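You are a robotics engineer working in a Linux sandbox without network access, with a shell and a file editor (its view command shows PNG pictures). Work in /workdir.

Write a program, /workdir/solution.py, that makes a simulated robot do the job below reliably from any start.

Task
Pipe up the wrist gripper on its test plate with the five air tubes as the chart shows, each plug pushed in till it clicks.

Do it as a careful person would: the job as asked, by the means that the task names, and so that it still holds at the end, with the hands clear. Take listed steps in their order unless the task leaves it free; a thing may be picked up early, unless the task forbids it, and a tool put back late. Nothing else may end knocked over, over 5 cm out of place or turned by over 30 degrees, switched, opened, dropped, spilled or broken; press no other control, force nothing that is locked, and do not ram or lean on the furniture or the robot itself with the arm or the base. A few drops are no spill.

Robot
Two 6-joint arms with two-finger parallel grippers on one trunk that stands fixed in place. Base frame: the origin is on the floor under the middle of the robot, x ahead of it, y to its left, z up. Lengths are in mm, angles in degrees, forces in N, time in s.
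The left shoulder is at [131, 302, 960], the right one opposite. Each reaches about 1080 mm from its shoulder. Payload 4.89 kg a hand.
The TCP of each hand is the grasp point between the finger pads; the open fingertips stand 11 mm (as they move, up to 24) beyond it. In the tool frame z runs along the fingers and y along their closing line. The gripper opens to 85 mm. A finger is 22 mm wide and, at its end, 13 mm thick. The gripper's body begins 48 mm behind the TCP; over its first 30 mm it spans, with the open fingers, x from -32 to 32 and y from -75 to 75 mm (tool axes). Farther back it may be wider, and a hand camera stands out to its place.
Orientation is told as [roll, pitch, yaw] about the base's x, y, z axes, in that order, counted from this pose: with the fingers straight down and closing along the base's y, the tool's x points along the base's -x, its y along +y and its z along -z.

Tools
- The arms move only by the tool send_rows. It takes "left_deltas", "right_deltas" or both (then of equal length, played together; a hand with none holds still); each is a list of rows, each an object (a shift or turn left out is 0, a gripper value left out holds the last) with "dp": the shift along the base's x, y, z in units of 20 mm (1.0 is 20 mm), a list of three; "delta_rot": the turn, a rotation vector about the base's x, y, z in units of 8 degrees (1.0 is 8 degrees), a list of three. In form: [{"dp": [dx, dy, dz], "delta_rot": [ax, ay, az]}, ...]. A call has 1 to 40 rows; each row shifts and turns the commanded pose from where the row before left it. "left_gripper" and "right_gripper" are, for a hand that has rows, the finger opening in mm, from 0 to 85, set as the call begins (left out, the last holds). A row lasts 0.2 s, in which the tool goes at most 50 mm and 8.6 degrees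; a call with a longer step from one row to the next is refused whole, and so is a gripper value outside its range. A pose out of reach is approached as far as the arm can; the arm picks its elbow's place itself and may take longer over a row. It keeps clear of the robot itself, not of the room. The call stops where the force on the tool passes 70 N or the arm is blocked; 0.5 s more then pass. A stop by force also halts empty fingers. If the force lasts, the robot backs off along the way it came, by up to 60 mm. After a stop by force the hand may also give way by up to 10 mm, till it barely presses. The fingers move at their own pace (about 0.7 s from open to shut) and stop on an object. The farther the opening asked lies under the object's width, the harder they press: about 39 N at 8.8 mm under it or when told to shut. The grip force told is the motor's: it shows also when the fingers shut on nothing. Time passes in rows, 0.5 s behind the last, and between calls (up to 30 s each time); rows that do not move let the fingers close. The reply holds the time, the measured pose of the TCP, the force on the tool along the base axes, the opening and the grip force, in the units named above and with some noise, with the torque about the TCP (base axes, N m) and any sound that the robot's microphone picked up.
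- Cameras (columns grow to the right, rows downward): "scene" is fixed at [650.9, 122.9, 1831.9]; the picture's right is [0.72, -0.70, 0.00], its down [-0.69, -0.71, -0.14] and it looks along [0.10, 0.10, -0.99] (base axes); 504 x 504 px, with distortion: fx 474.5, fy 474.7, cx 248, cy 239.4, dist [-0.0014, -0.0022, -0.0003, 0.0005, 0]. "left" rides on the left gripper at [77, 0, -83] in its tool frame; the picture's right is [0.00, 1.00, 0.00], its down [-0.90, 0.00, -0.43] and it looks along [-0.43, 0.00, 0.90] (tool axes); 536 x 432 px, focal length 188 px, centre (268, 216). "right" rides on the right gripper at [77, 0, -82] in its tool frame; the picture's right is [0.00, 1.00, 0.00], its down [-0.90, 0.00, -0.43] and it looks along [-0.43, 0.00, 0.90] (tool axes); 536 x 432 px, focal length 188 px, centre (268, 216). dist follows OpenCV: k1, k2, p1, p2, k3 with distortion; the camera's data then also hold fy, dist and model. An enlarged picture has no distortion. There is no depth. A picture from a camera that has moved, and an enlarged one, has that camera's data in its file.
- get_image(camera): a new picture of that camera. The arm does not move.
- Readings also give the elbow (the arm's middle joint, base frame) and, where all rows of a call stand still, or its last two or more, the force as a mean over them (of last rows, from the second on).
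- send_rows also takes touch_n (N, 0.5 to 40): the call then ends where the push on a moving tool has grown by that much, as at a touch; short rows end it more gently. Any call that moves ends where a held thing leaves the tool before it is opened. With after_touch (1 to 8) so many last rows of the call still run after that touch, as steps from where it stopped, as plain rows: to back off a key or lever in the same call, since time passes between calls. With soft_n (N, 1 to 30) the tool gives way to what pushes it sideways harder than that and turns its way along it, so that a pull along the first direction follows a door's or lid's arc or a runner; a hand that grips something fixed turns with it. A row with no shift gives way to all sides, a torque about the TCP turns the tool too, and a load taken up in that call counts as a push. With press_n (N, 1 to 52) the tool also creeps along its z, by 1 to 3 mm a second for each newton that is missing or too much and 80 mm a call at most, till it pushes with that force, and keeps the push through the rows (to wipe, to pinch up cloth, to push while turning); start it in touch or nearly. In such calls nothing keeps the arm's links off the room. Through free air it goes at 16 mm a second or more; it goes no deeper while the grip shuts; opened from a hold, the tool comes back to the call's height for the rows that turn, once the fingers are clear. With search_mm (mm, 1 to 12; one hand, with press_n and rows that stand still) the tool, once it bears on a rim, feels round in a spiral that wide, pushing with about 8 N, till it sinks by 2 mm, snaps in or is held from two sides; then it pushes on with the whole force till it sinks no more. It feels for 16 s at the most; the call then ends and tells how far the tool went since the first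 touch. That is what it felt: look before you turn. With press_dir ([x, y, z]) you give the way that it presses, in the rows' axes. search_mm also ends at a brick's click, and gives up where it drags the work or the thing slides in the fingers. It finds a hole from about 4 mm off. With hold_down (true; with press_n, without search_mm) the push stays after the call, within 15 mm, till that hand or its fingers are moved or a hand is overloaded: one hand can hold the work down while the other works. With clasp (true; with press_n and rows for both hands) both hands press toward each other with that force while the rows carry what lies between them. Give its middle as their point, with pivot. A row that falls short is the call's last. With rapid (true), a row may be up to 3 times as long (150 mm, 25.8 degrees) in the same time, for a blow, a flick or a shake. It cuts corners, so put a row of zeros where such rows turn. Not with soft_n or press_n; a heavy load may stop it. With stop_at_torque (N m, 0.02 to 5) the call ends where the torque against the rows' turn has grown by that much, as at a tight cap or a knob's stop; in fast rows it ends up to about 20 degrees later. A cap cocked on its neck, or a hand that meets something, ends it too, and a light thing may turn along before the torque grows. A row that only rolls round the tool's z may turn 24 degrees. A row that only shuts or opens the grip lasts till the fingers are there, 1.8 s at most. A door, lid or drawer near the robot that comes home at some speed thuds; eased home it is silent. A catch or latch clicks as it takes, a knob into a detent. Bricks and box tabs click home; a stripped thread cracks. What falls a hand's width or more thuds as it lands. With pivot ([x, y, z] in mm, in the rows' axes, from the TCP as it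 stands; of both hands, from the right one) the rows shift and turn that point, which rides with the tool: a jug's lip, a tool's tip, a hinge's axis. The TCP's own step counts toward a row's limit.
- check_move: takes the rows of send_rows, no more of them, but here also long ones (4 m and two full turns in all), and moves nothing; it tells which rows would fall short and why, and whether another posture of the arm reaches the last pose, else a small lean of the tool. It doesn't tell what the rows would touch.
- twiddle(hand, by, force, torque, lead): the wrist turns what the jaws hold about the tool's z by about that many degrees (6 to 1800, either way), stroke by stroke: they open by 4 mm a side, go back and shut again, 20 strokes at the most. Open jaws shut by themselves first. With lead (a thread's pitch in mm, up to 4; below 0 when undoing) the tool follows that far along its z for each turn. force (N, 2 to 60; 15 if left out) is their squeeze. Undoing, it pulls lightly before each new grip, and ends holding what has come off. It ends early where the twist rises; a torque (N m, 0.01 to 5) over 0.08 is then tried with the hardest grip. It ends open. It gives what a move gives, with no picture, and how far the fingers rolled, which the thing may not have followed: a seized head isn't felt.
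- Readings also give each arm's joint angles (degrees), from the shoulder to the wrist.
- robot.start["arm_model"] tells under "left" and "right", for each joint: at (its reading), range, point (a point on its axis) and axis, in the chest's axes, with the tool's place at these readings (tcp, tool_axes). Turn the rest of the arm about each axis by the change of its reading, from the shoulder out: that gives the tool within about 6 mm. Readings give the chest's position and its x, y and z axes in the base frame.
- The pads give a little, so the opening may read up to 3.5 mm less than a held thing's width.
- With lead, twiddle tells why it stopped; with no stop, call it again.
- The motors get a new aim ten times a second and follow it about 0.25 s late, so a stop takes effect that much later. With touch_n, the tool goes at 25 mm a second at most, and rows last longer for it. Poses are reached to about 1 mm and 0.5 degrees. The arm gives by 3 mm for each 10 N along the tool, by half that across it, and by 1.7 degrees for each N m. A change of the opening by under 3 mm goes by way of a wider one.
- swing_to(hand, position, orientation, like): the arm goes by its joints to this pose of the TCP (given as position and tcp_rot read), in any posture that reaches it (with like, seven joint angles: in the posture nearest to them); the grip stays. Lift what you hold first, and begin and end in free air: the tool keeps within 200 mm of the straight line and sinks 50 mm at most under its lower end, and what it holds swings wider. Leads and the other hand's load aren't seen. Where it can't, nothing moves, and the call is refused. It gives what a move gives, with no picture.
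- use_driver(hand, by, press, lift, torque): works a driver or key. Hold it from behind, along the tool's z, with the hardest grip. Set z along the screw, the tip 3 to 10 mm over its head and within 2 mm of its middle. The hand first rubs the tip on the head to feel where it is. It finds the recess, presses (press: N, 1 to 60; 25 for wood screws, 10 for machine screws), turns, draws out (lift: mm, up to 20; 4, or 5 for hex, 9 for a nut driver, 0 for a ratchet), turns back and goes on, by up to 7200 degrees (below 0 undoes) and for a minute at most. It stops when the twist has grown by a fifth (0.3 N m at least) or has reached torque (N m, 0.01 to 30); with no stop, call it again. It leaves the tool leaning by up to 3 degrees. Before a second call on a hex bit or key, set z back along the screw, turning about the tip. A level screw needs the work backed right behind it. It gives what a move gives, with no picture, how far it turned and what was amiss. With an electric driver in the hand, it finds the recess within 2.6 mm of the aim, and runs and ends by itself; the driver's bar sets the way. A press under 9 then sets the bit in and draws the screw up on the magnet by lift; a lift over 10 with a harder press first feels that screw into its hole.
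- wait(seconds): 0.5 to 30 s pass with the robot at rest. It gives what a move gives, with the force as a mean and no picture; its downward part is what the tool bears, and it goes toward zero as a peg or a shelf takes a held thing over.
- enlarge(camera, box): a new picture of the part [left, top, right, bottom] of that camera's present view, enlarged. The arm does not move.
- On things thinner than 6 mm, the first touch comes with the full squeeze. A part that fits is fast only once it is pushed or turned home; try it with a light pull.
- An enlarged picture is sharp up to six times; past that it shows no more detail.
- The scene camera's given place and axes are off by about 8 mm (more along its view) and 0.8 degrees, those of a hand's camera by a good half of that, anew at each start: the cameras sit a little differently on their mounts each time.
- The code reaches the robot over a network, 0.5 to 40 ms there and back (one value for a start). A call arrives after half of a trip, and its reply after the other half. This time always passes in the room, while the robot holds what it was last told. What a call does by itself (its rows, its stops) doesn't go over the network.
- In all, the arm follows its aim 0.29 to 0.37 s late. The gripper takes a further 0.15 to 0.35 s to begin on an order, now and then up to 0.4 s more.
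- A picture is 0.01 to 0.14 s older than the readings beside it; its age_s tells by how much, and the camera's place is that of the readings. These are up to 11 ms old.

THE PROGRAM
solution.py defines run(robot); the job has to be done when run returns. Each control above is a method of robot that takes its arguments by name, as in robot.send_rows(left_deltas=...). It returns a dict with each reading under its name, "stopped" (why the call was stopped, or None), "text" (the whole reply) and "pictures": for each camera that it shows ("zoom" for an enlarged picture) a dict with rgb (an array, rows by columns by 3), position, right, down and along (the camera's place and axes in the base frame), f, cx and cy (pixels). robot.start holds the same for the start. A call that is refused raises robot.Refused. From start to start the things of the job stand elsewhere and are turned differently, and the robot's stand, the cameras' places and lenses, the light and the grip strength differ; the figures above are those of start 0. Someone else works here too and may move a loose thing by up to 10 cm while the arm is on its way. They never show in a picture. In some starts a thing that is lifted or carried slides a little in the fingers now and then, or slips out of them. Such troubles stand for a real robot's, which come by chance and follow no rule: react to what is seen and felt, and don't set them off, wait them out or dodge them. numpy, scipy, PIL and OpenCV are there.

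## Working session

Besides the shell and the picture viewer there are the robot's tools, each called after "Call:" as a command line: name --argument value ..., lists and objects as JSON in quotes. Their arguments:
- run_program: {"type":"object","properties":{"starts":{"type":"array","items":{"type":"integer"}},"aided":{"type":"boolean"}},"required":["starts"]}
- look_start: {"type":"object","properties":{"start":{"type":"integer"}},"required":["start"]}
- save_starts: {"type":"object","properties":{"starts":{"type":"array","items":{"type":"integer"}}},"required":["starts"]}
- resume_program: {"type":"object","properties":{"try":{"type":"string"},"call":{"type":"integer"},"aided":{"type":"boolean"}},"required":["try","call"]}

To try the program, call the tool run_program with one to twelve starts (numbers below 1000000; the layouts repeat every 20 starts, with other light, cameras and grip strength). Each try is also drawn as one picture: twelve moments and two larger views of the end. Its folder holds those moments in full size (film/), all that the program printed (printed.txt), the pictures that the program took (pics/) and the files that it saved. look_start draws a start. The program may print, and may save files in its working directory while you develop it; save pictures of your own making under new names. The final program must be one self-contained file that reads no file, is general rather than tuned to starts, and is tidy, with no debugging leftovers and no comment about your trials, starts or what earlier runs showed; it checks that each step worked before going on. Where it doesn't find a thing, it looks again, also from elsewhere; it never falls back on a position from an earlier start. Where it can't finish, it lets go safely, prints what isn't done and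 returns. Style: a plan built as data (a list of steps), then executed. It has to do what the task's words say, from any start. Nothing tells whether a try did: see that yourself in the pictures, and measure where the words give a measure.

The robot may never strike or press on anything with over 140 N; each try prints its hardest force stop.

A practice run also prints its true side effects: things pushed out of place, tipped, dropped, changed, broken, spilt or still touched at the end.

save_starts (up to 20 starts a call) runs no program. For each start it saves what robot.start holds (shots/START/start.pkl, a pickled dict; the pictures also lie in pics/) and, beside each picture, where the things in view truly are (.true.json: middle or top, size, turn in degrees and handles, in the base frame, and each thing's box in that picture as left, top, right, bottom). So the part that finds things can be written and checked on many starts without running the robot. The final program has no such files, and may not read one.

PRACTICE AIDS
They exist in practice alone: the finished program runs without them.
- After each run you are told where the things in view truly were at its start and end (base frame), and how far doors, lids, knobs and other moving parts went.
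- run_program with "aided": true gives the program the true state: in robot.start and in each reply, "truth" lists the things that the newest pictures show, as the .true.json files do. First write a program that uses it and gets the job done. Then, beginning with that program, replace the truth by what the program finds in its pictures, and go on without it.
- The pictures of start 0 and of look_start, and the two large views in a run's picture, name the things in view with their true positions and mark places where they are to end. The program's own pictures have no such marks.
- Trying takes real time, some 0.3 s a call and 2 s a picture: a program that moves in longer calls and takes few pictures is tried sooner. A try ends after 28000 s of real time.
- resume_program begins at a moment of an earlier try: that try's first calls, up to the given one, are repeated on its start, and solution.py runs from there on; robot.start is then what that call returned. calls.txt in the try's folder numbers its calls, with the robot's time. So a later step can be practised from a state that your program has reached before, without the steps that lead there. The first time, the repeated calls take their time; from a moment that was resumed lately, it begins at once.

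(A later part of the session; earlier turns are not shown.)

```bash
cd /workdir && sed -n 901,1250p solution.py
```

```text
        """One picture of the bench after another, first from the scene camera and then from the left hand."""
        yield self.robot.start['pictures']['scene']
        self.left.park()
        yield self.robot.get_image(camera='scene')['pictures']['scene']
        for side in (150, 0, 300, -150):
            self.left.travel(*self.frame.from_base(self.left.chest + (720, side, 190), DOWN), rest=2)
            yield self.robot.get_image(camera='left')['pictures']['left']

    def locate_rig(self):
        self.right.park()
        for picture in self.wide_pictures():
            try:
                self.frame.origin, self.frame.axes = spot_rig(picture)
                self.left.mount = np.zeros(6)
                return survey(self.left, SURVEYS['left'], rig_too=True)
            except Trouble as trouble:
                print(f'Looking for the rig: {trouble}.')
        raise Trouble('the rig was not found')

    def calibrate_right(self):
        self.left.park()
        try:
            survey(self.right, SURVEYS['right'], rig_too=False)
            self.arms.append(self.right)
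        except Trouble as trouble:
            print(f'Going on with one hand: {trouble}.')
        self.right.park()

    def ports_of(self, colour):
        return [port for port, other in self.entered.items() if other == colour]

    def loose_ends(self, colour):
        return 2 - len(self.ports_of(colour))

    def plugged_boxes(self, colour=None):
        return [(PORTS[port] - (32, 7, 7), PORTS[port] + (0, 7, 7))
                for port in (self.ports_of(colour) if colour else self.entered)]

    def is_clear(self, position, axes, opening=OPENING):
        obstacles = [*RIG.values(), *BEYOND, *self.plugged_boxes()]
        return not within(position + HANDS[opening] @ axes.T, obstacles, 3.0).any()

    # Finding plugs

    def overlook(self, lookout, middle=None):
        axes = attitude(tilt=8)
        self.left.travel(lookout - axes @ Arm.CAMERA_PLACE, axes, rest=1, grip=85)
        return self.left.look(np.array([lookout[0] + 120, lookout[1] if middle is None else middle, BENCH]), 1.5)

    def loose_plugs(self, view, colour):
        fingers = [(view.position + (70, low, -110), view.position + (110, low + 45, -20)) for low in (-80, 35)]
        screens = [*RIG.values(), *BEYOND, *self.plugged_boxes(colour), *fingers]
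        plugs = spot_plugs([view], colour, (0, view.position[1]), (240, 330), [BENCH + RADIUS], screens)
        return [plug for plug in plugs if len(trace_tube(view, colour, plug.at(-31), plug.yaw + 180)) > 4]

    def plugs_on_rig(self, view, colour):
        """The rough poses of plugs that have fallen onto the gripper."""
        level, doubt = RIG['gripper'][1][2] + RADIUS, 0.3 * (colour == 'black')  # the rig has black parts of its own
        return [replace(plug, score=plug.score - doubt)
                for plug in spot_plugs([view], colour, (40, 0), (55, 150), [level], self.plugged_boxes(colour))]

    def sight(self, colour, lookout, phantoms):
        """The likeliest loose plugs of a colour, as seen from a lookout. Each phantom counts against its place."""
        view = self.overlook(lookout)
        plugs = self.loose_plugs(view, colour)
        if (lookout == LOOKOUTS[2]).all():
            plugs += self.plugs_on_rig(view, colour)
        ranks = [(plug.score - 0.2 * count_near(plug.front, phantoms, 15), plug) for plug in plugs]
        ranks = sorted((rank for rank in ranks if rank[0] > 0.5), key=lambda rank: -rank[0])
        return Sighting(ranks[0][0] if ranks else 0, [plug for _, plug in ranks[:self.loose_ends(colour)]], view)

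    def search(self, colour, phantoms):
        """Overlooks the bench from one place after another until a tube shows, and then from right above it."""
        side, best = self.last_seen.get(colour, LOOKOUTS[0])[1], Sighting(-1, [], None)
        for count, lookout in enumerate([*sorted(LOOKOUTS[:2], key=lambda place: abs(place[1] - side)), *LOOKOUTS[2:]]):
            best = max(best, self.sight(colour, lookout, phantoms), key=lambda sighting: sighting.score)
            if best.score > (0.9, 0.8, 0.5)[min(count, 2)]:
                self.last_seen[colour] = best.plugs[0].front
                above = np.clip(best.plugs[0].at(-100), LOOKOUTS[1], LOOKOUTS[0])
                if abs(above[1] - best.view.position[1]) > 150:
                    return max(self.sight(colour, above, phantoms), best, key=lambda sighting: sighting.score > 0)
                break
        return best

    def close_views(self, plug, axes):
        """Two views of a plug from close above it, the second from where the hand goes down."""
        arm, above = self.left, plug.at(HOLD) + (0, 0, LOOK_HEIGHT + 18)
        aside = sorted((above + 100 * side * axes[:, 1] + (0, 0, 25) for side in (1, -1)),
                       key=lambda place: abs(abs(place[1]) - 250))
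        aside = [place for place in aside if self.is_clear(place, axes) and arm.reaches(place, axes)]
        arm.travel(aside[0] if aside else above + axes @ (70, 0, -30), axes, rest=1, grip=OPENING)
        first = arm.look(plug.at(HOLD), 2.5)
        arm.move(above, rest=1)
        return [first, arm.look(plug.at(HOLD), 2.5)]

    def measure(self, views, plug, colour):
        """The exact pose of the plug that was spotted, or None if there is none."""
        level = plug.front[2]
        heights = np.arange(max(level - 18, BENCH + RADIUS), level + 43, 6)
        guesses = spot_plugs(views, colour, plug.at(HOLD)[:2], (55, 55), heights, self.plugged_boxes(colour))
        for guess in sorted(guesses, key=lambda guess: np.linalg.norm(guess.front - plug.front)):
            fits = [fit_plug(start, views, colour) for start in (guess, Plug(guess.at(-27), wrap(guess.yaw + 180)))]
            fitted, match = max(fits, key=lambda fit: fit[1] + 0.1 * fit[0].axes[:, 0] @ plug.axes[:, 0])
            sighted = views[-1].onto(fitted.at(HOLD), level)
            if (match > 0.5 and np.linalg.norm(sighted - plug.at(HOLD)) < 45 and abs(fitted.pitch) < 45
                    and heights[0] - 5 < fitted.at(HOLD)[2] < level + 53):
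                if fitted.at(HOLD)[2] < BENCH + RADIUS + 1 and abs(fitted.pitch) < 8:
                    middle = views[-1].onto(fitted.at(HOLD), BENCH + RADIUS)
                    return Plug(middle - HOLD * heading(fitted.yaw), fitted.yaw)
                sunk = max(BENCH + RADIUS - min(fitted.front[2], fitted.at(-25)[2]), 0)
                return replace(fitted, front=views[-1].onto(fitted.front, fitted.front[2] + sunk))
        return None

    # Taking hold

    def gets_at(self, arm, position, axes, opening):
        spare = 3 * Z * within(position, [ON_RIG], (0, 0, -30))  # the fingertips may touch the gripper's top
        return self.is_clear(position + spare, axes, opening) and arm.reaches(position + LOOK_HEIGHT * Z, axes)

    def barrel_grasp(self, plug, clearance=LOW):
        """The most upright way for the left hand to take a plug by its barrel, or None."""
        floor = floor_under(plug.at(HOLD), plug.yaw, OPENING)
        for lean in self.leans:
            tilt = np.radians(plug.pitch + lean)
            axes = attitude(plug.yaw, plug.pitch + lean)
            room = max(plug.at(HOLD)[2], BENCH + RADIUS) - floor - clearance - FINGER_HALF_WIDTH * abs(np.sin(tilt))
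            depth = min(room / np.cos(tilt), 6.1)  # how far the fingertips reach past the plug's axis
            position = plug.at(HOLD) + (depth - FINGERTIP) * axes[:, 2]
            if depth > 0.5 and self.gets_at(self.left, position, axes, OPENING):
                return Grasp(self.left, position, axes, lean, depth - 1.3)
        return None

    def tube_grasp(self, arm, point, yaw):
        """A way to pinch a tube, or None."""
        floor = floor_under(point, yaw, TUBE_OPENING)
        if point[2] < floor - 3:
            return None
        for lean, depth in ((0, 26), (0, 10), (7, 10)):
            axes = attitude(yaw, lean)
            height = max(floor + 0.5 + 0.12 * lean, point[2] - depth)
            position = np.r_[point[:2], height] - FINGERTIP * axes[:, 2]
            if self.gets_at(arm, position, axes, TUBE_OPENING):
                return Grasp(arm, position, axes, lean, max(point[2], floor + TUBE_RADIUS) - height)
        return None

    def take(self, grasp, opening, widths):
        """Goes down by feel, shuts the fingers, and checks by their gap that they hold the right thing."""
        arm, hover = grasp.arm, grasp.position + 18 * Z
        if not arm.move(hover + 30 * Z, grasp.axes, grip=opening):
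            raise Trouble('the hand does not reach it')
        arm.move(hover, step=15, rest=1)
        arm.settle_at(hover, 1.0)
        arm.nudge(-16.5 * Z, step=5, rest=2, touch_n=8)
        for _ in range(4):
            error = grasp.position - arm.pose[0]
            if arm.force[2] > 4 or abs(error[2]) < 0.4:
                break
            arm.nudge(np.clip(error, -2, 2), rest=2)
        if arm.pose[0][2] - grasp.position[2] > max(grasp.slack, 0.6):
            raise Trouble('the fingers met something on the way down')
        if arm.force[2] > 4:
            arm.nudge((0.3 * arm.force[2] + 0.4) * Z)
        if not widths[0] < arm.grip(0) < widths[1]:
            raise Trouble(f'the fingers shut to {arm.width} mm')

    @staticmethod
    def let_go(arm, opening=OPENING, height=CLEAR_HEIGHT):
        if arm.width < opening - 2:
            arm.grip(opening)
        if arm.aim[0][2] < height:
            arm.move([*arm.aim[0][:2], height], step=25)

    def pick(self, spotted, colour):
        """Takes a plug by its barrel and gives its pose, or None if a closer look shows no plug there."""
        views = self.close_views(spotted, self.barrel_grasp(spotted).axes)
        plug = self.measure(views, spotted, colour)
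        if plug:
            crowding = clutter(views, plug.at(HOLD), plug.yaw, (-12, 13), (10, 28), np.min)
            grasp = (crowding > 0.025 and self.barrel_grasp(plug, HIGH)) or self.barrel_grasp(plug)
            if not grasp or crowding > 0.225:
                raise Trouble('the hand does not get at the plug')
            self.take(grasp, OPENING, BARREL_WIDTHS)
        return plug

    # Freeing plugs that can't be taken where they lie

    def free_course(self, colour, plugs, view):
        """The course of a tube from the tip of a loose plug on, as far as it is free to move, or None."""
        ports, length = self.ports_of(colour), int(TUBE_LENGTHS[colour] / PACE)
        legs = [trace_tube(view, colour, plug.at(-31), plug.yaw + 180) for plug in plugs]
        legs = [leg for leg, plug in zip(legs, plugs) if len(leg) > (4 if plug.score > 0.8 else 9 if ports else length)]
        if ports and not legs:  # the loose end doesn't show, so the tube is followed from its port
            course = trace_tube(view, colour, PORTS[ports[0]] - 40 * X, 180.0)
            legs = [course[-3::-1]] if len(course) > 0.75 * length else []
        if ports or len(legs) == 2:  # each leg ends at the bend, unless it has to make up for the other one
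            legs = [leg[:max(length // 2 - 1, 0 if ports else length - 5 - len(other))]
                    for leg, other in zip(legs, legs[::-1])]
        legs = [np.r_[leg[0] + np.arange(PLUG_POINTS, 0, -1)[:, None] * (leg[0] - leg[2]) / 2, leg] for leg in legs]
        return np.concatenate([leg[::way] for leg, way in zip(legs, (1, -1))]) if legs else None

    def covering_tubes(self, colour, course, view):
        """The free courses of the loose tubes that lie on top of this one. Lifting it would take them along."""
        exposed = course[3:PLUG_POINTS + 17] if self.ports_of(colour) else course[3:-3]
        gaps = interruptions(view, colour, exposed)
        if len(exposed) < PLUG_POINTS + 14:  # it was lost from sight early
            gaps = np.r_[gaps, course[-1:]]
        others = [other for other in other_colours(colour)
                  if self.loose_ends(other) and (room_map(view, [other])(gaps) < 7).any()]
        courses = self.courses_of(others, view)
        return {other: theirs for other, theirs in courses.items() if cdist(theirs, gaps).min() < 30}

    def courses_of(self, colours, view):
        """The free courses of those of these tubes that show clearly, by colour."""
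        courses = {}
        for colour in colours:
            plugs = [plug for plug in self.loose_plugs(view, colour) if plug.score > 0.8][:self.loose_ends(colour)]
            if plugs and plugs[0].score > 0.85:
                self.last_seen[colour] = plugs[0].front
                courses[colour] = self.free_course(colour, plugs, view)
        return courses

    def pinch_costs(self, course, views, anchored):
        """The cost of pinching a tube at each point of its course."""
        yaws, costs = wrap(tube_yaws(course), 180), np.full(len(course), np.inf)
        for i in range(PLUG_POINTS + 2, len(course) - (1 if anchored else PLUG_POINTS + 2), 2):
            if any(self.tube_grasp(arm, course[i], yaws[i]) for arm in self.arms):
                share = clutter(views, course[i], yaws[i], (-14, 15), (6, 21), np.mean)
                costs[i] = 1500 * share + 200 * ramp(share, 0.01, 0.05) + 150 * count_near(course[i], self.pinched, 20)
        return costs

    def slides(self, colour, course, pinch_costs, space, side, lift):
        """Draws ways to slide a tube over the bench, and rates the likelier ones by where it would come to lie."""
        anchors, contact = [PORTS[port] - 30 * X for port in self.ports_of(colour)], DRAG_HEIGHT / lift
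        indices = self.random.integers(len(course), size=20000)
        ways, distances, twists = self.random.uniform((-180, 30, -50), (180, 220, 50), (len(indices), 3)).T
        goals = course[indices] + distances[:, None] * heading(ways)
        pushed = (heading(ways) @ course.T).max(1) - (heading(ways) * course[indices]).sum(1)
        costs = (pinch_costs[indices] + contact * space.sweeping(course[indices], goals)
                 + 0.8 * np.maximum(pushed - 50, 0))
        costs[~within(goals, [WORK_AREA])] = np.inf
        for anchor in anchors:
            leash = 0.9 * (TUBE_LENGTHS[colour] - PACE * (indices - PLUG_POINTS))
            costs[np.linalg.norm(goals - anchor, axis=1) > leash] = np.inf
        chosen = np.argsort(costs + self.random.uniform(0, 150, len(costs)))[:min(900, np.isfinite(costs).sum())]
        if not len(chosen):
            return []
        indices, goals, twists = indices[chosen], goals[chosen], twists[chosen]
        after = after_pulls(course, anchors, indices, goals - course[indices], twists)
        costs = (costs[chosen] + 0.1 * distances[chosen] + 0.3 * np.abs(twists)
                 + contact * space.sweeping(course[[2]], after[:, 1]) + space.lying(after, side))
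        if not anchors:
            costs += space.sweeping(course[[-2]], after[:, -1]) + tangling(course, after)
        return list_pulls(colour, course, indices, goals, twists, after, costs, 0 * goals + lift * Z, 0 * goals)

    def hoists(self, colour, course, pinch_costs, space, view):
        """Draws ways to lift a short tube over the others and to lay it down on the far left, and rates them.

        They rank before slides, in which it is apt to hook into a longer tube's bend. It is to hang from one end:
        hung from its bend, it would come down with its legs crossed. A leg that runs under another tube goes up
        first, since its plug would turn that one over if it came last.
        """
        ends, gaps = [0, len(course) - 1], interruptions(view, colour, course[3:-3])
        bend, under = course[cdist(course, course[ends]).min(1).argmax()], gaps[space.room(gaps) < 7]
        ahead = bearing(course[ends].mean(0) - bend)
        if len(under):
            ends = [min(ends, key=lambda end: abs(end - np.median(cdist(under, course).argmin(1))))]
        from_end = PACE * np.abs(np.arange(len(course))[:, None] - ends).min(1)
        indices = self.random.choice(np.flatnonzero(np.isfinite(pinch_costs)), 8000)
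        xs, ys, twists = self.random.uniform((-120, 260, -30), (100, 450, 30), (len(indices), 3)).T
        slants = self.random.choice([0, 45, 90], len(indices))  # high up, the arm doesn't reach so far
        course = np.maximum(course, (-np.inf, -np.inf, BENCH + RADIUS - 0.5))  # a plug holds its tube off the bench
        goals, lifts = np.c_[xs, ys, course[indices, 2]], HOIST_HEIGHT * Z - slants[:, None] * X
        to_other_leg = np.sign((bend - course[indices]) @ heading(ahead + 90))[:, None] * heading(ahead + twists + 90)
        leads = 80 * heading(ahead + twists) + 45 * to_other_leg  # the hanging plug lands first and stays there
        landings = np.linspace(goals + leads / 2, goals + 140 * heading(ahead + twists), 6, axis=1)
        after = np.array([goal + (course[::2] - course[i]) @ turn(0, 0, twist).T
                          for i, goal, twist in zip(indices, goals, twists)])
        costs = ((pinch_costs + 10 * from_end - 1200)[indices] + 2 * slants + 0.6 * np.abs(twists)
                 + space.sweeping(course[indices], goals, low=False) + space.lying(after, 1)
                 + 300 * space.nearness(landings, 30) + 1000 * within(goals + leads, BEYOND, 35)
                 + 3 * np.maximum(410 - after[..., 1].mean(1), 0))
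        return list_pulls(colour, course, indices, goals, twists, after, costs, lifts, leads)

    def pulls(self, colour, course, views, waiting):
        """Rated ways to take a tube to a free place."""
        others, anchored = other_colours(colour), bool(self.ports_of(colour))
        hanging = [other for other in others if self.ports_of(other)]
        space = Space(views[0], others, hanging, [RIG['plate'], *self.plugged_boxes()])
        pinch_costs = self.pinch_costs(course, views, anchored)
        if not np.isfinite(pinch_costs).any():
            return []
        if within(course[:PLUG_POINTS + 8], [ON_RIG]).any():
            return [pull for side in (1, -1)
                    for pull in self.slides(colour, course, pinch_costs, space, side, OFF_RIG_HEIGHT)]
        side = np.sign(course[[0, -1], 1].sum()) if waiting else 0
        pulls = self.slides(colour, course, pinch_costs, space, side, DRAG_HEIGHT)
        if waiting and is_short(colour) and not anchored:
            pulls += self.hoists(colour, course, pinch_costs, space, views[0])
        return pulls

    def can_pull(self, grasp, pull):
        shift = (pull.goal + pull.lead - pull.point - pull.lift) * (1, 1, 0)
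        way = [(grasp.position + pull.lift + share * shift, turn(0, 0, share * pull.twist) @ grasp.axes)
               for share in (0, 0.25, 0.5, 0.75, 1)]
        return (all(self.is_clear(*pose, TUBE_OPENING) for pose in way[1:])
                and self.is_clear(way[-1][0] - pull.lead - (pull.lift[2] - DRAG_HEIGHT) * Z, way[-1][1], TUBE_OPENING)
                and grasp.arm.reaches(*way[0]) and grasp.arm.reaches(*way[-1])
                and grasp.arm.reaches(pull.goal + CLEAR_HEIGHT * Z, way[-1][1]))

    def choose_pull(self, pulls, wanted):
        """The first of the pulls that a hand can make, and its grasp."""
        for pull in pulls:
            if pull.colour != wanted or self.barrel_grasp(pull.plug):
                grasps = filter(None, [self.tube_grasp(arm, pull.point, pull.yaw) for arm in self.arms])
                for grasp in sorted(grasps, key=lambda grasp: grasp.lean):
                    if self.can_pull(grasp, pull):
                        return pull, grasp
        return None, None

    def make_pull(self, pull, grasp):
        arm, axes = grasp.arm, turn(0, 0, pull.twist) @ grasp.axes
        arm.travel(grasp.position + LOOK_HEIGHT * Z, grasp.axes, rest=1, grip=TUBE_OPENING)
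        found = fit_tube(arm.look(pull.point, 2.5), pull.colour, pull.point, pull.yaw)
        grasp = found and self.tube_grasp(arm, *found)
        if not grasp:
            raise Trouble('the tube is no longer there')
        self.take(grasp, TUBE_OPENING, TUBE_WIDTHS)
        floor = arm.aim[0][2] + 4
        lifted = arm.nudge(pull.lift, step=5, touch_n=6)
        start = arm.aim[0]
        if lifted and arm.move(np.r_[(pull.goal + pull.lead)[:2], start[2]], axes, step=15, touch_n=10):
            arm.move(np.r_[pull.goal[:2], floor], step=10, touch_n=5)
        else:  # the tube has come taut, or the fingers have caught one that is plugged in
            self.pinched += [pull.point] * 4
            arm.nudge(0.3 * (start - arm.aim[0]), step=15)
            arm.move(np.r_[arm.aim[0][:2], floor], step=10, touch_n=5)
        self.last_seen[pull.colour] = pull.plug.front

    def drag(self, wanted, courses, view, surcharge=lambda pull: 0):
        """Pinches one of these tubes and takes it to a free place. Tells whether it found a way."""
        middle = np.concatenate(list(courses.values()))[:, 1].mean()
        views = [view, self.overlook(view.position - np.copysign(130, view.position[1]) * Y, middle)]
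        pulls = [pull for colour, course in courses.items()
                 for pull in self.pulls(colour, raise_course(course, views, colour), views, colour != wanted)]
        pull, grasp = self.choose_pull(sorted(pulls, key=lambda pull: pull.cost + surcharge(pull)), wanted)
        if not pull:
            return False
        self.pinched.append(pull.point)
        if grasp.arm is self.right:
            self.left.park()
```

```bash
cd /workdir && sed -n 1251,1585p solution.py
```

```text
        try:
            self.make_pull(pull, grasp)
        finally:
            self.let_go(grasp.arm, TUBE_OPENING, SHED_HEIGHT if self.entered else CLEAR_HEIGHT)
            if grasp.arm is self.right:
                self.right.park()
        return True

    def clear_lane(self, wanted, view):
        """Pulls a tube aside that would be buried under those that go in before it. Tells whether it did."""
        def is_in_lane(colour, course):
            if is_short(colour):
                return within(course, [LANE], 30).any()
            return within(course[[2, -2][:self.loose_ends(colour)]], [LANE]).any()

        courses = self.courses_of([other for other in other_colours(wanted) if self.loose_ends(other)], view)
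        courses = {colour: course for colour, course in courses.items()
                   if len(course) > 7 * self.loose_ends(colour) + 6 and is_in_lane(colour, course)}
        return bool(courses) and self.drag(wanted, courses, view)

    def make_room(self, wanted):
        for _ in range(3):
            try:
                if not self.clear_lane(wanted, self.overlook(LOOKOUTS[1], LOOKOUTS[1][1] + 40)):
                    return
            except Trouble as trouble:
                print(f'Clearing the bench in front of the rig: {trouble}.')

    def inner_first(self, colour, plugs, view):
        """Of a tube's two loose plugs the one next to the port is to go in first: the other then trails outside.

        The way that the tube bends tells which leg is the left one, since the legs may lie crossed.
        """
        if len(plugs) < 2:
            return plugs
        first, second = plugs
        legs = [trace_tube(view, colour, plug.at(-31), plug.yaw + 180) for plug in plugs]
        side = np.diff([bending(leg[:int(0.75 * TUBE_LENGTHS[colour] / PACE)]) for leg in legs])[0]
        if abs(side) < 120:
            side = (second.front - first.front) @ first.axes[:, 1]
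        return plugs if side * ((first.front + second.front) / 2 - self.mouth)[1] > 0 else plugs[::-1]

    def takeable(self, plugs, tried, choosy):
        """Those of a tube's loose plugs that the hand should get at where they lie."""
        if choosy and len(plugs) == 2:
            plugs = plugs[:1] if np.linalg.norm(plugs[0].at(HOLD) - plugs[1].at(HOLD)) > 25 else []
        return [plug for plug in plugs if self.barrel_grasp(plug) and not count_near(plug.front, tried, 20)]

    def untangle(self, colour, plugs, view, stuck, choosy):
        """Makes a pull if a tube is stuck where it lies, or if another one covers it. Tells whether it did."""
        def surcharge(pull):  # it is best to lift the upper tube off, close to the crossing
            if pull.colour == colour:
                return 0 if stuck else 150
            crossing = course[cdist(course, covering[pull.colour]).min(1).argmin()]
            return 1.5 * max(np.linalg.norm(pull.point - crossing) - 60, 0)

        course = self.free_course(colour, plugs, view)
        if course is None:
            return False
        covering = self.covering_tubes(colour, course, view) if choosy else {}
        return bool(covering or stuck) and self.drag(colour, {colour: course, **covering}, view, surcharge)

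    def fetch(self, colour):
        """Ends with a plug of this colour in the left hand, and gives its pose as it was taken."""
        tried, phantoms = [], []  # places at which no plug could be taken, and at which there was none
        for attempt in range(14):
            sighting, choosy = self.search(colour, phantoms), attempt < 5
            plugs = self.inner_first(colour, sighting.plugs, sighting.view)
            options = self.takeable(plugs, tried, choosy)
            try:
                if attempt < 3 and self.clear_lane(colour, sighting.view):
                    tried = []
                elif self.untangle(colour, options or plugs, sighting.view, not options, choosy):
                    tried = []
                elif options := options or self.takeable(plugs, tried, False):
                    tried.append(options[0].front)
                    plug = self.pick(options[0], colour)
                    if plug:
                        return plug
                    phantoms.append(options[0].front)
                elif plugs:
                    tried, phantoms = [], phantoms + [plug.front for plug in plugs]
                else:
                    break
            except Trouble as trouble:
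                print(f'Taking the {colour} tube: {trouble}.')
                self.let_go(self.left)
        raise Trouble(f'no {colour} plug could be taken')

    # Plugging in

    def carry(self, position, axes=None, step=25, **options):
        arrived = self.left.move(position, axes, step=step, **options)
        if self.left.width < 10:
            raise Trouble('the plug slipped out of the fingers')
        if not arrived:
            raise Trouble('the hand was stopped on its way')

    @staticmethod
    def hand_pose(held, tip):
        """The hand's pose that lays a held plug level along the ports, its stem's tip at a point."""
        return tip - turn(0, held.pitch, 0) @ held.at(STEM_LENGTH), attitude(tilt=-held.pitch)

    def cruising_height(self, port):
        """The height at which the hand takes a plug over the tubes that are in, to a port."""
        return max(PORTS[other][2] for other in (port, *self.entered)) + 43

    def stretch(self):
        """Lets a short tube hang from the held plug and lays it out again. That opens its bend, so that the other
        plug will stay out on the bench and not swing in against the rig."""
        self.carry(self.left.aim[0] + 45 * Z, step=15)
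        for place in ((40, 330, 260), (40, 330, 170), (-20, 330, 90), (-20, 290, 20)):
            self.carry(place, DOWN, step=20, rest=2)

    def bring(self, held, port):
        """Carries a plug to the front of a port. It comes in from the side, so that the other end lags behind."""
        position, axes = self.hand_pose(held, PORTS[port] - STAND_OFF * X)
        here, height = self.left.pose[0], self.cruising_height(port)
        corner = np.array([position[0] - 12, here[1], height])
        back = min(here[0], 25) if within(here, [ON_RIG]) else here[0]  # out from under the manifold's ports
        self.carry((back, here[1], max(height, here[2] + 45)), step=15)
        if self.left.reaches(corner + 20 * X, axes):
            self.carry(corner, axes)
        self.carry((corner[0], position[1], height), axes)
        self.carry(position + 25 * Z, step=15)
        self.carry(position, step=5, touch_n=12)

    def hold_view(self, held):
        """A close view of the plug between the fingers, in the hand's axes: forward, left, up."""
        arm = self.left
        view = arm.look(arm.pose[0] + arm.pose[1] @ DOWN @ held.at(-6), 6)
        view.position, view.axes = arm.camera(np.zeros(3), DOWN)
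        return view

    @staticmethod
    def check_hold(view, held, colour):
        """Measures how the plug sits between the fingers now."""
        fitted, match = fit_held(held, view, colour)
        if match < 0.55 or not -24 < fitted.pitch < 14:
            raise Trouble('the plug has slid too far in the fingers')
        shift = (fitted.at(STEM_LENGTH) - held.at(STEM_LENGTH)) * (1, 0, 1)
        sight = unit((held.at(STEM_LENGTH) - view.position) * (1, 0, 1))
        across = shift - (shift @ sight) * sight  # one view tells little about depth
        if np.linalg.norm(across) < 1.2 and np.linalg.norm(shift) < 4 and abs(fitted.pitch - held.pitch) < 3.5:
            return Plug(held.front + across, 0.0, held.pitch)
        return Plug(fitted.front * (1, 0, 1), 0.0, fitted.pitch)

    def shake_off(self, position, axes, side, duck):
        """Gets a tube on this side of the stem out of the way, by ducking under it or by brushing it aside."""
        brush = [(0, 0, 35), (0, -45 * side, 35), (0, -45 * side, -4), (0, 0, -4)]
        if duck or not self.is_clear(position + brush[2], axes):
            brush = [(-40, 0, 0), (-40, 0, -8), (0, 0, -8)]
        for offset in brush:
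            self.carry(position + offset, axes, step=8, touch_n=12)

    def line_up(self, held, colour, port):
        """Holds the plug before a port, with no tube caught under its stem. Gives its pose between the fingers."""
        snags = 0
        for _ in range(5):
            view = self.hold_view(held)
            held, before = self.check_hold(view, held, colour), held
            position, axes = self.hand_pose(held, PORTS[port] - STAND_OFF * X)
            if not self.left.reaches(position + (STAND_OFF + 25) * X, axes):
                raise Trouble('the plug has turned too far in the fingers')
            side = snagged_side(view, held, colour)
            if side and snags < 3:
                self.shake_off(position, axes, side, duck=snags == 1)
                snags += 1
            elif np.linalg.norm(held.at(STEM_LENGTH) - before.at(STEM_LENGTH)) < 3:
                break
            self.carry(position, axes, step=5)
        return held

    def enter(self, held, colour, port):
        """Puts the plug's stem into a port and pushes it in."""
        arm = self.left
        for attempt in range(3):
            held = self.line_up(held, colour, port)
            position, axes = self.hand_pose(held, PORTS[port])
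            self.carry(position - 4 * X, axes, step=5, rest=1)
            arm.settle_at(position - 4 * X, (1.0, 0.4, 0.4))
            if attempt:  # it missed before, so now it feels for the bore
                arm.nudge(0 * X, rest=4, press_n=4, press_dir=list(self.frame.axes[:, 0]), search_mm=5)
                arm.move(arm.aim[0] + (arm.aim[1] - axes) @ DOWN @ held.at(STEM_LENGTH), axes, rest=2)
                inside = (arm.pose[0] - position)[0] > 1.5
            else:
                inside = arm.nudge((4 + FREE_DEPTH) * X, step=1, rest=2, touch_n=7)
            if inside and arm.force[0] > -9:
                self.push(port, position[0] + STEM_LENGTH + OVERDRIVE)
                if port in self.clicked or (arm.pose[0] - position)[0] > 9:
                    return
            self.carry(arm.aim[0] + (position[0] - STAND_OFF - arm.aim[0][0]) * X, step=3)
            self.carry(position - STAND_OFF * X, axes)
        raise Trouble('the stem did not find the bore')

    def push(self, port, depth):
        """Pushes along the port till the hand is sent to depth, listens for the click, and eases off."""
        arm, clicks = self.left, self.left.clicks
        arm.nudge((depth - arm.pose[0][0]) * X, step=2, rest=2)
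        arm.nudge((0.15 * arm.force[0] - 0.5) * X, step=3)
        if arm.clicks > clicks:
            self.clicked.add(port)

    def lay_down(self, port, side):
        """Lays what the left hand holds on the bench beside the rig."""
        arm, axes = self.left, attitude(50 * side)
        spot, height = np.array([-60, 200 * side, BENCH + FINGERTIP + 3]), self.cruising_height(port)
        arm.move((arm.aim[0][0] - 5, arm.aim[0][1], max(height, arm.aim[0][2])), step=10)
        arm.move((*spot[:2], height), axes, step=25)
        arm.move(spot + 25 * Z, step=25)
        arm.move(spot, step=5, touch_n=5)

    def seat_gaps(self, ports):
        """How far the barrels in these ports stand off their mouths; None for one that doesn't show."""
        middle = np.mean([PORTS[port] for port in ports], 0) - 15 * X
        views = []
        for side in (1, -1):
            self.left.travel(middle + (-10, 50 * side, 120), DOWN, rest=1, grip=85)
            views.append(self.left.look(middle, 2.5 if len(ports) == 1 else 1.5))
        gaps = {}
        for port in ports:
            fits = [fit_plug(Plug(PORTS[port] - gap * X, 0.0), views, self.entered[port]) for gap in (0, 8)]
            plug, match = max(fits, key=lambda fit: fit[1])
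            offset = PORTS[port] - plug.front
            gaps[port] = offset[0] if match > 0.35 and np.linalg.norm(offset[1:]) < 4 else None
        return gaps

    def press(self, port, gap):
        """Takes a fresh grip on a plug that stands off its port's mouth by gap, and pushes it home."""
        arm, home = self.left, PORTS[port] + (HOLD, 0, FINGERTIP - 6)
        arm.travel(home + (-gap, 0, 50), DOWN, grip=OPENING)
        self.take(Grasp(arm, home - gap * X, DOWN, 0, 3), OPENING, BARREL_WIDTHS)
        self.push(port, home[0] + OVERDRIVE + 2)
        self.let_go(arm)

    def press_home(self, port):
        """Finishes a plug that sticks in its port without having clicked."""
        gap = self.seat_gaps([port])[port]
        if gap is None or gap > STEM_LENGTH:
            del self.entered[port]
            raise Trouble('the plug is not in its port')
        self.press(port, gap)
        if port not in self.clicked:
            gap = self.seat_gaps([port])[port]
            if gap is None or gap > SEATED:
                raise Trouble('the plug did not click')
            self.clicked.add(port)

    def connect(self, colour, port):
        if port not in self.entered:
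            self.mouth = PORTS[port]
            self.leans = [lean for lean in LEANS if self.left.reaches(self.mouth + (13, 0, 18), attitude(tilt=lean))]
            plug = self.fetch(colour)
            position, axes = self.left.pose
            forward, _, up = (axes @ DOWN).T @ plug.axes[:, 0]
            held = Plug((axes @ DOWN).T @ (plug.front - position) * (1, 0, 1), 0.0, np.degrees(np.arctan2(up, forward)))
            try:
                if is_short(colour) and not self.ports_of(colour):
                    self.stretch()
                self.bring(held, port)
                self.enter(held, colour, port)
            except Exception:
                if self.left.width > 1.5:
                    self.lay_down(port, np.sign(plug.front[1]))
                raise
            self.entered[port] = colour
            self.let_go(self.left)
        if port not in self.clicked:
            self.press_home(port)

    def inspect(self):
        """Looks over all plugs, strikes off those that have come loose, and gives the gaps of those that a tug has
        drawn back in their catches. Tubes may hide a plug; it is then suspect only if one was heard to pop out."""
        def is_off(gap, limit):
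            return self.left.pops + self.right.pops > 0 if gap is None else gap > limit

        drawn_back = {}
        for height in sorted({PORTS[port][2] for port in self.clicked}):
            gaps = self.seat_gaps([port for port in PORTS if port in self.clicked and PORTS[port][2] == height])
            for port in [port for port, gap in gaps.items() if is_off(gap, SEATED)]:
                gap = self.seat_gaps([port])[port]
                if is_off(gap, LATCHED):
                    self.clicked.remove(port)
                elif is_off(gap, SEATED):
                    drawn_back[port] = gap
        return drawn_back

    # The whole job

    def missing(self, connections):
        return [(colour, port) for colour, port in connections if port not in self.clicked]

    def attempt(self, what, action, *arguments):
        """Tells whether an action worked out. If not, it says why and gets the hand clear."""
        try:
            action(*arguments)
        except Exception as trouble:
            print(f'{what}: {trouble}.')
            self.let_go(self.left)
            return False
        return True

    def plug_in(self, connections):
        """Makes the connections in order; one that fails is tried again after the others."""
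        for _ in range(3):
            failed = set()
            for colour, port in self.missing(connections):
                what = f'The {colour} tube to {port}'
                if colour not in failed and not self.attempt(what, self.connect, colour, port):
                    failed.add(colour)

    def make_good(self, connections):
        """Checks the finished work, and puts right what is amiss."""
        drawn_back = self.inspect()
        for _ in range(2):
            if drawn_back or self.missing(connections):
                for port, gap in drawn_back.items():
                    self.attempt(f'Pushing the plug in {port} home again', self.press, port, gap)
                self.plug_in(connections)
                drawn_back = self.inspect()

    def withdraw(self):
        for arm in (self.right, self.left):
            self.let_go(arm)
            arm.park()


def run(robot):
    job = Job(robot)
    for name, *arguments in PLAN:
        if not job.attempt(f'Stopping at {name}', getattr(job, name), *arguments):
            break
    job.withdraw()
    for colour, port in job.missing(CONNECTIONS):
        print(f'Not done: the {colour} tube to {port}.')
```

```bash
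cd /workdir && ls runs/046_start311/pics | wc -l && ls runs/046_start311/pics | head -8 && head -5 runs/046_start311/calls.txt && grep -c . runs/046_start311/calls.txt && cat top2.py | head -40
```

```text
432
000_left.json
000_left.png
000_right.json
000_right.png
000_scene.json
000_scene.png
004_zoom.json
004_zoom.png
1 2.7 s send_rows
2 9.0 s send_rows
3 9.0 s enlarge
4 13.1 s send_rows
5 13.1 s enlarge
1021
from dv import *
ims=[]
for a in sys.argv[1:]:
    r,ns=a.split(':')
    for n in ns.split(','):
        f=glob.glob(f'runs/{r.replace("/","*start")}/{int(n):03d}_*.pkl')[0];d=load(f);tag=f[5:-4]+' '+d['colour']
        if 'over' in f or 'course' in f:
            v=V(d['view'] if 'over' in f else d['views'][0]);y=v.position[1];im=topview(v,yr=(y-320,y+320),xr=(-270,230),res=1.6,tag=tag)
            px=lambda p:(int((y+320-p[1])/1.6),int((230-p[0])/1.6))
            for p in d.get('ests',[]): cv2.circle(im,px(P(p).front),3,(255,0,255))
            for c in d.get('courses',[]):
                for q in c: cv2.circle(im,px(v.onto(q,-28)),1,(255,int(np.clip((q[2]+31)*4,0,255)),255))
            ims.append(im)
        else:
            for v in (d.get('views') or [d['view']])[-2:]:
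                im=cv2.resize(np.ascontiguousarray(draw(V(v),[P(d.get('est'))])[::-1,::-1]),(400,322),interpolation=cv2.INTER_AREA);cv2.putText(im,tag,(2,12),0,0.4,(255,0,255));ims.append(im)
mont(ims,'v/a.png',4,1,rot=False)
```

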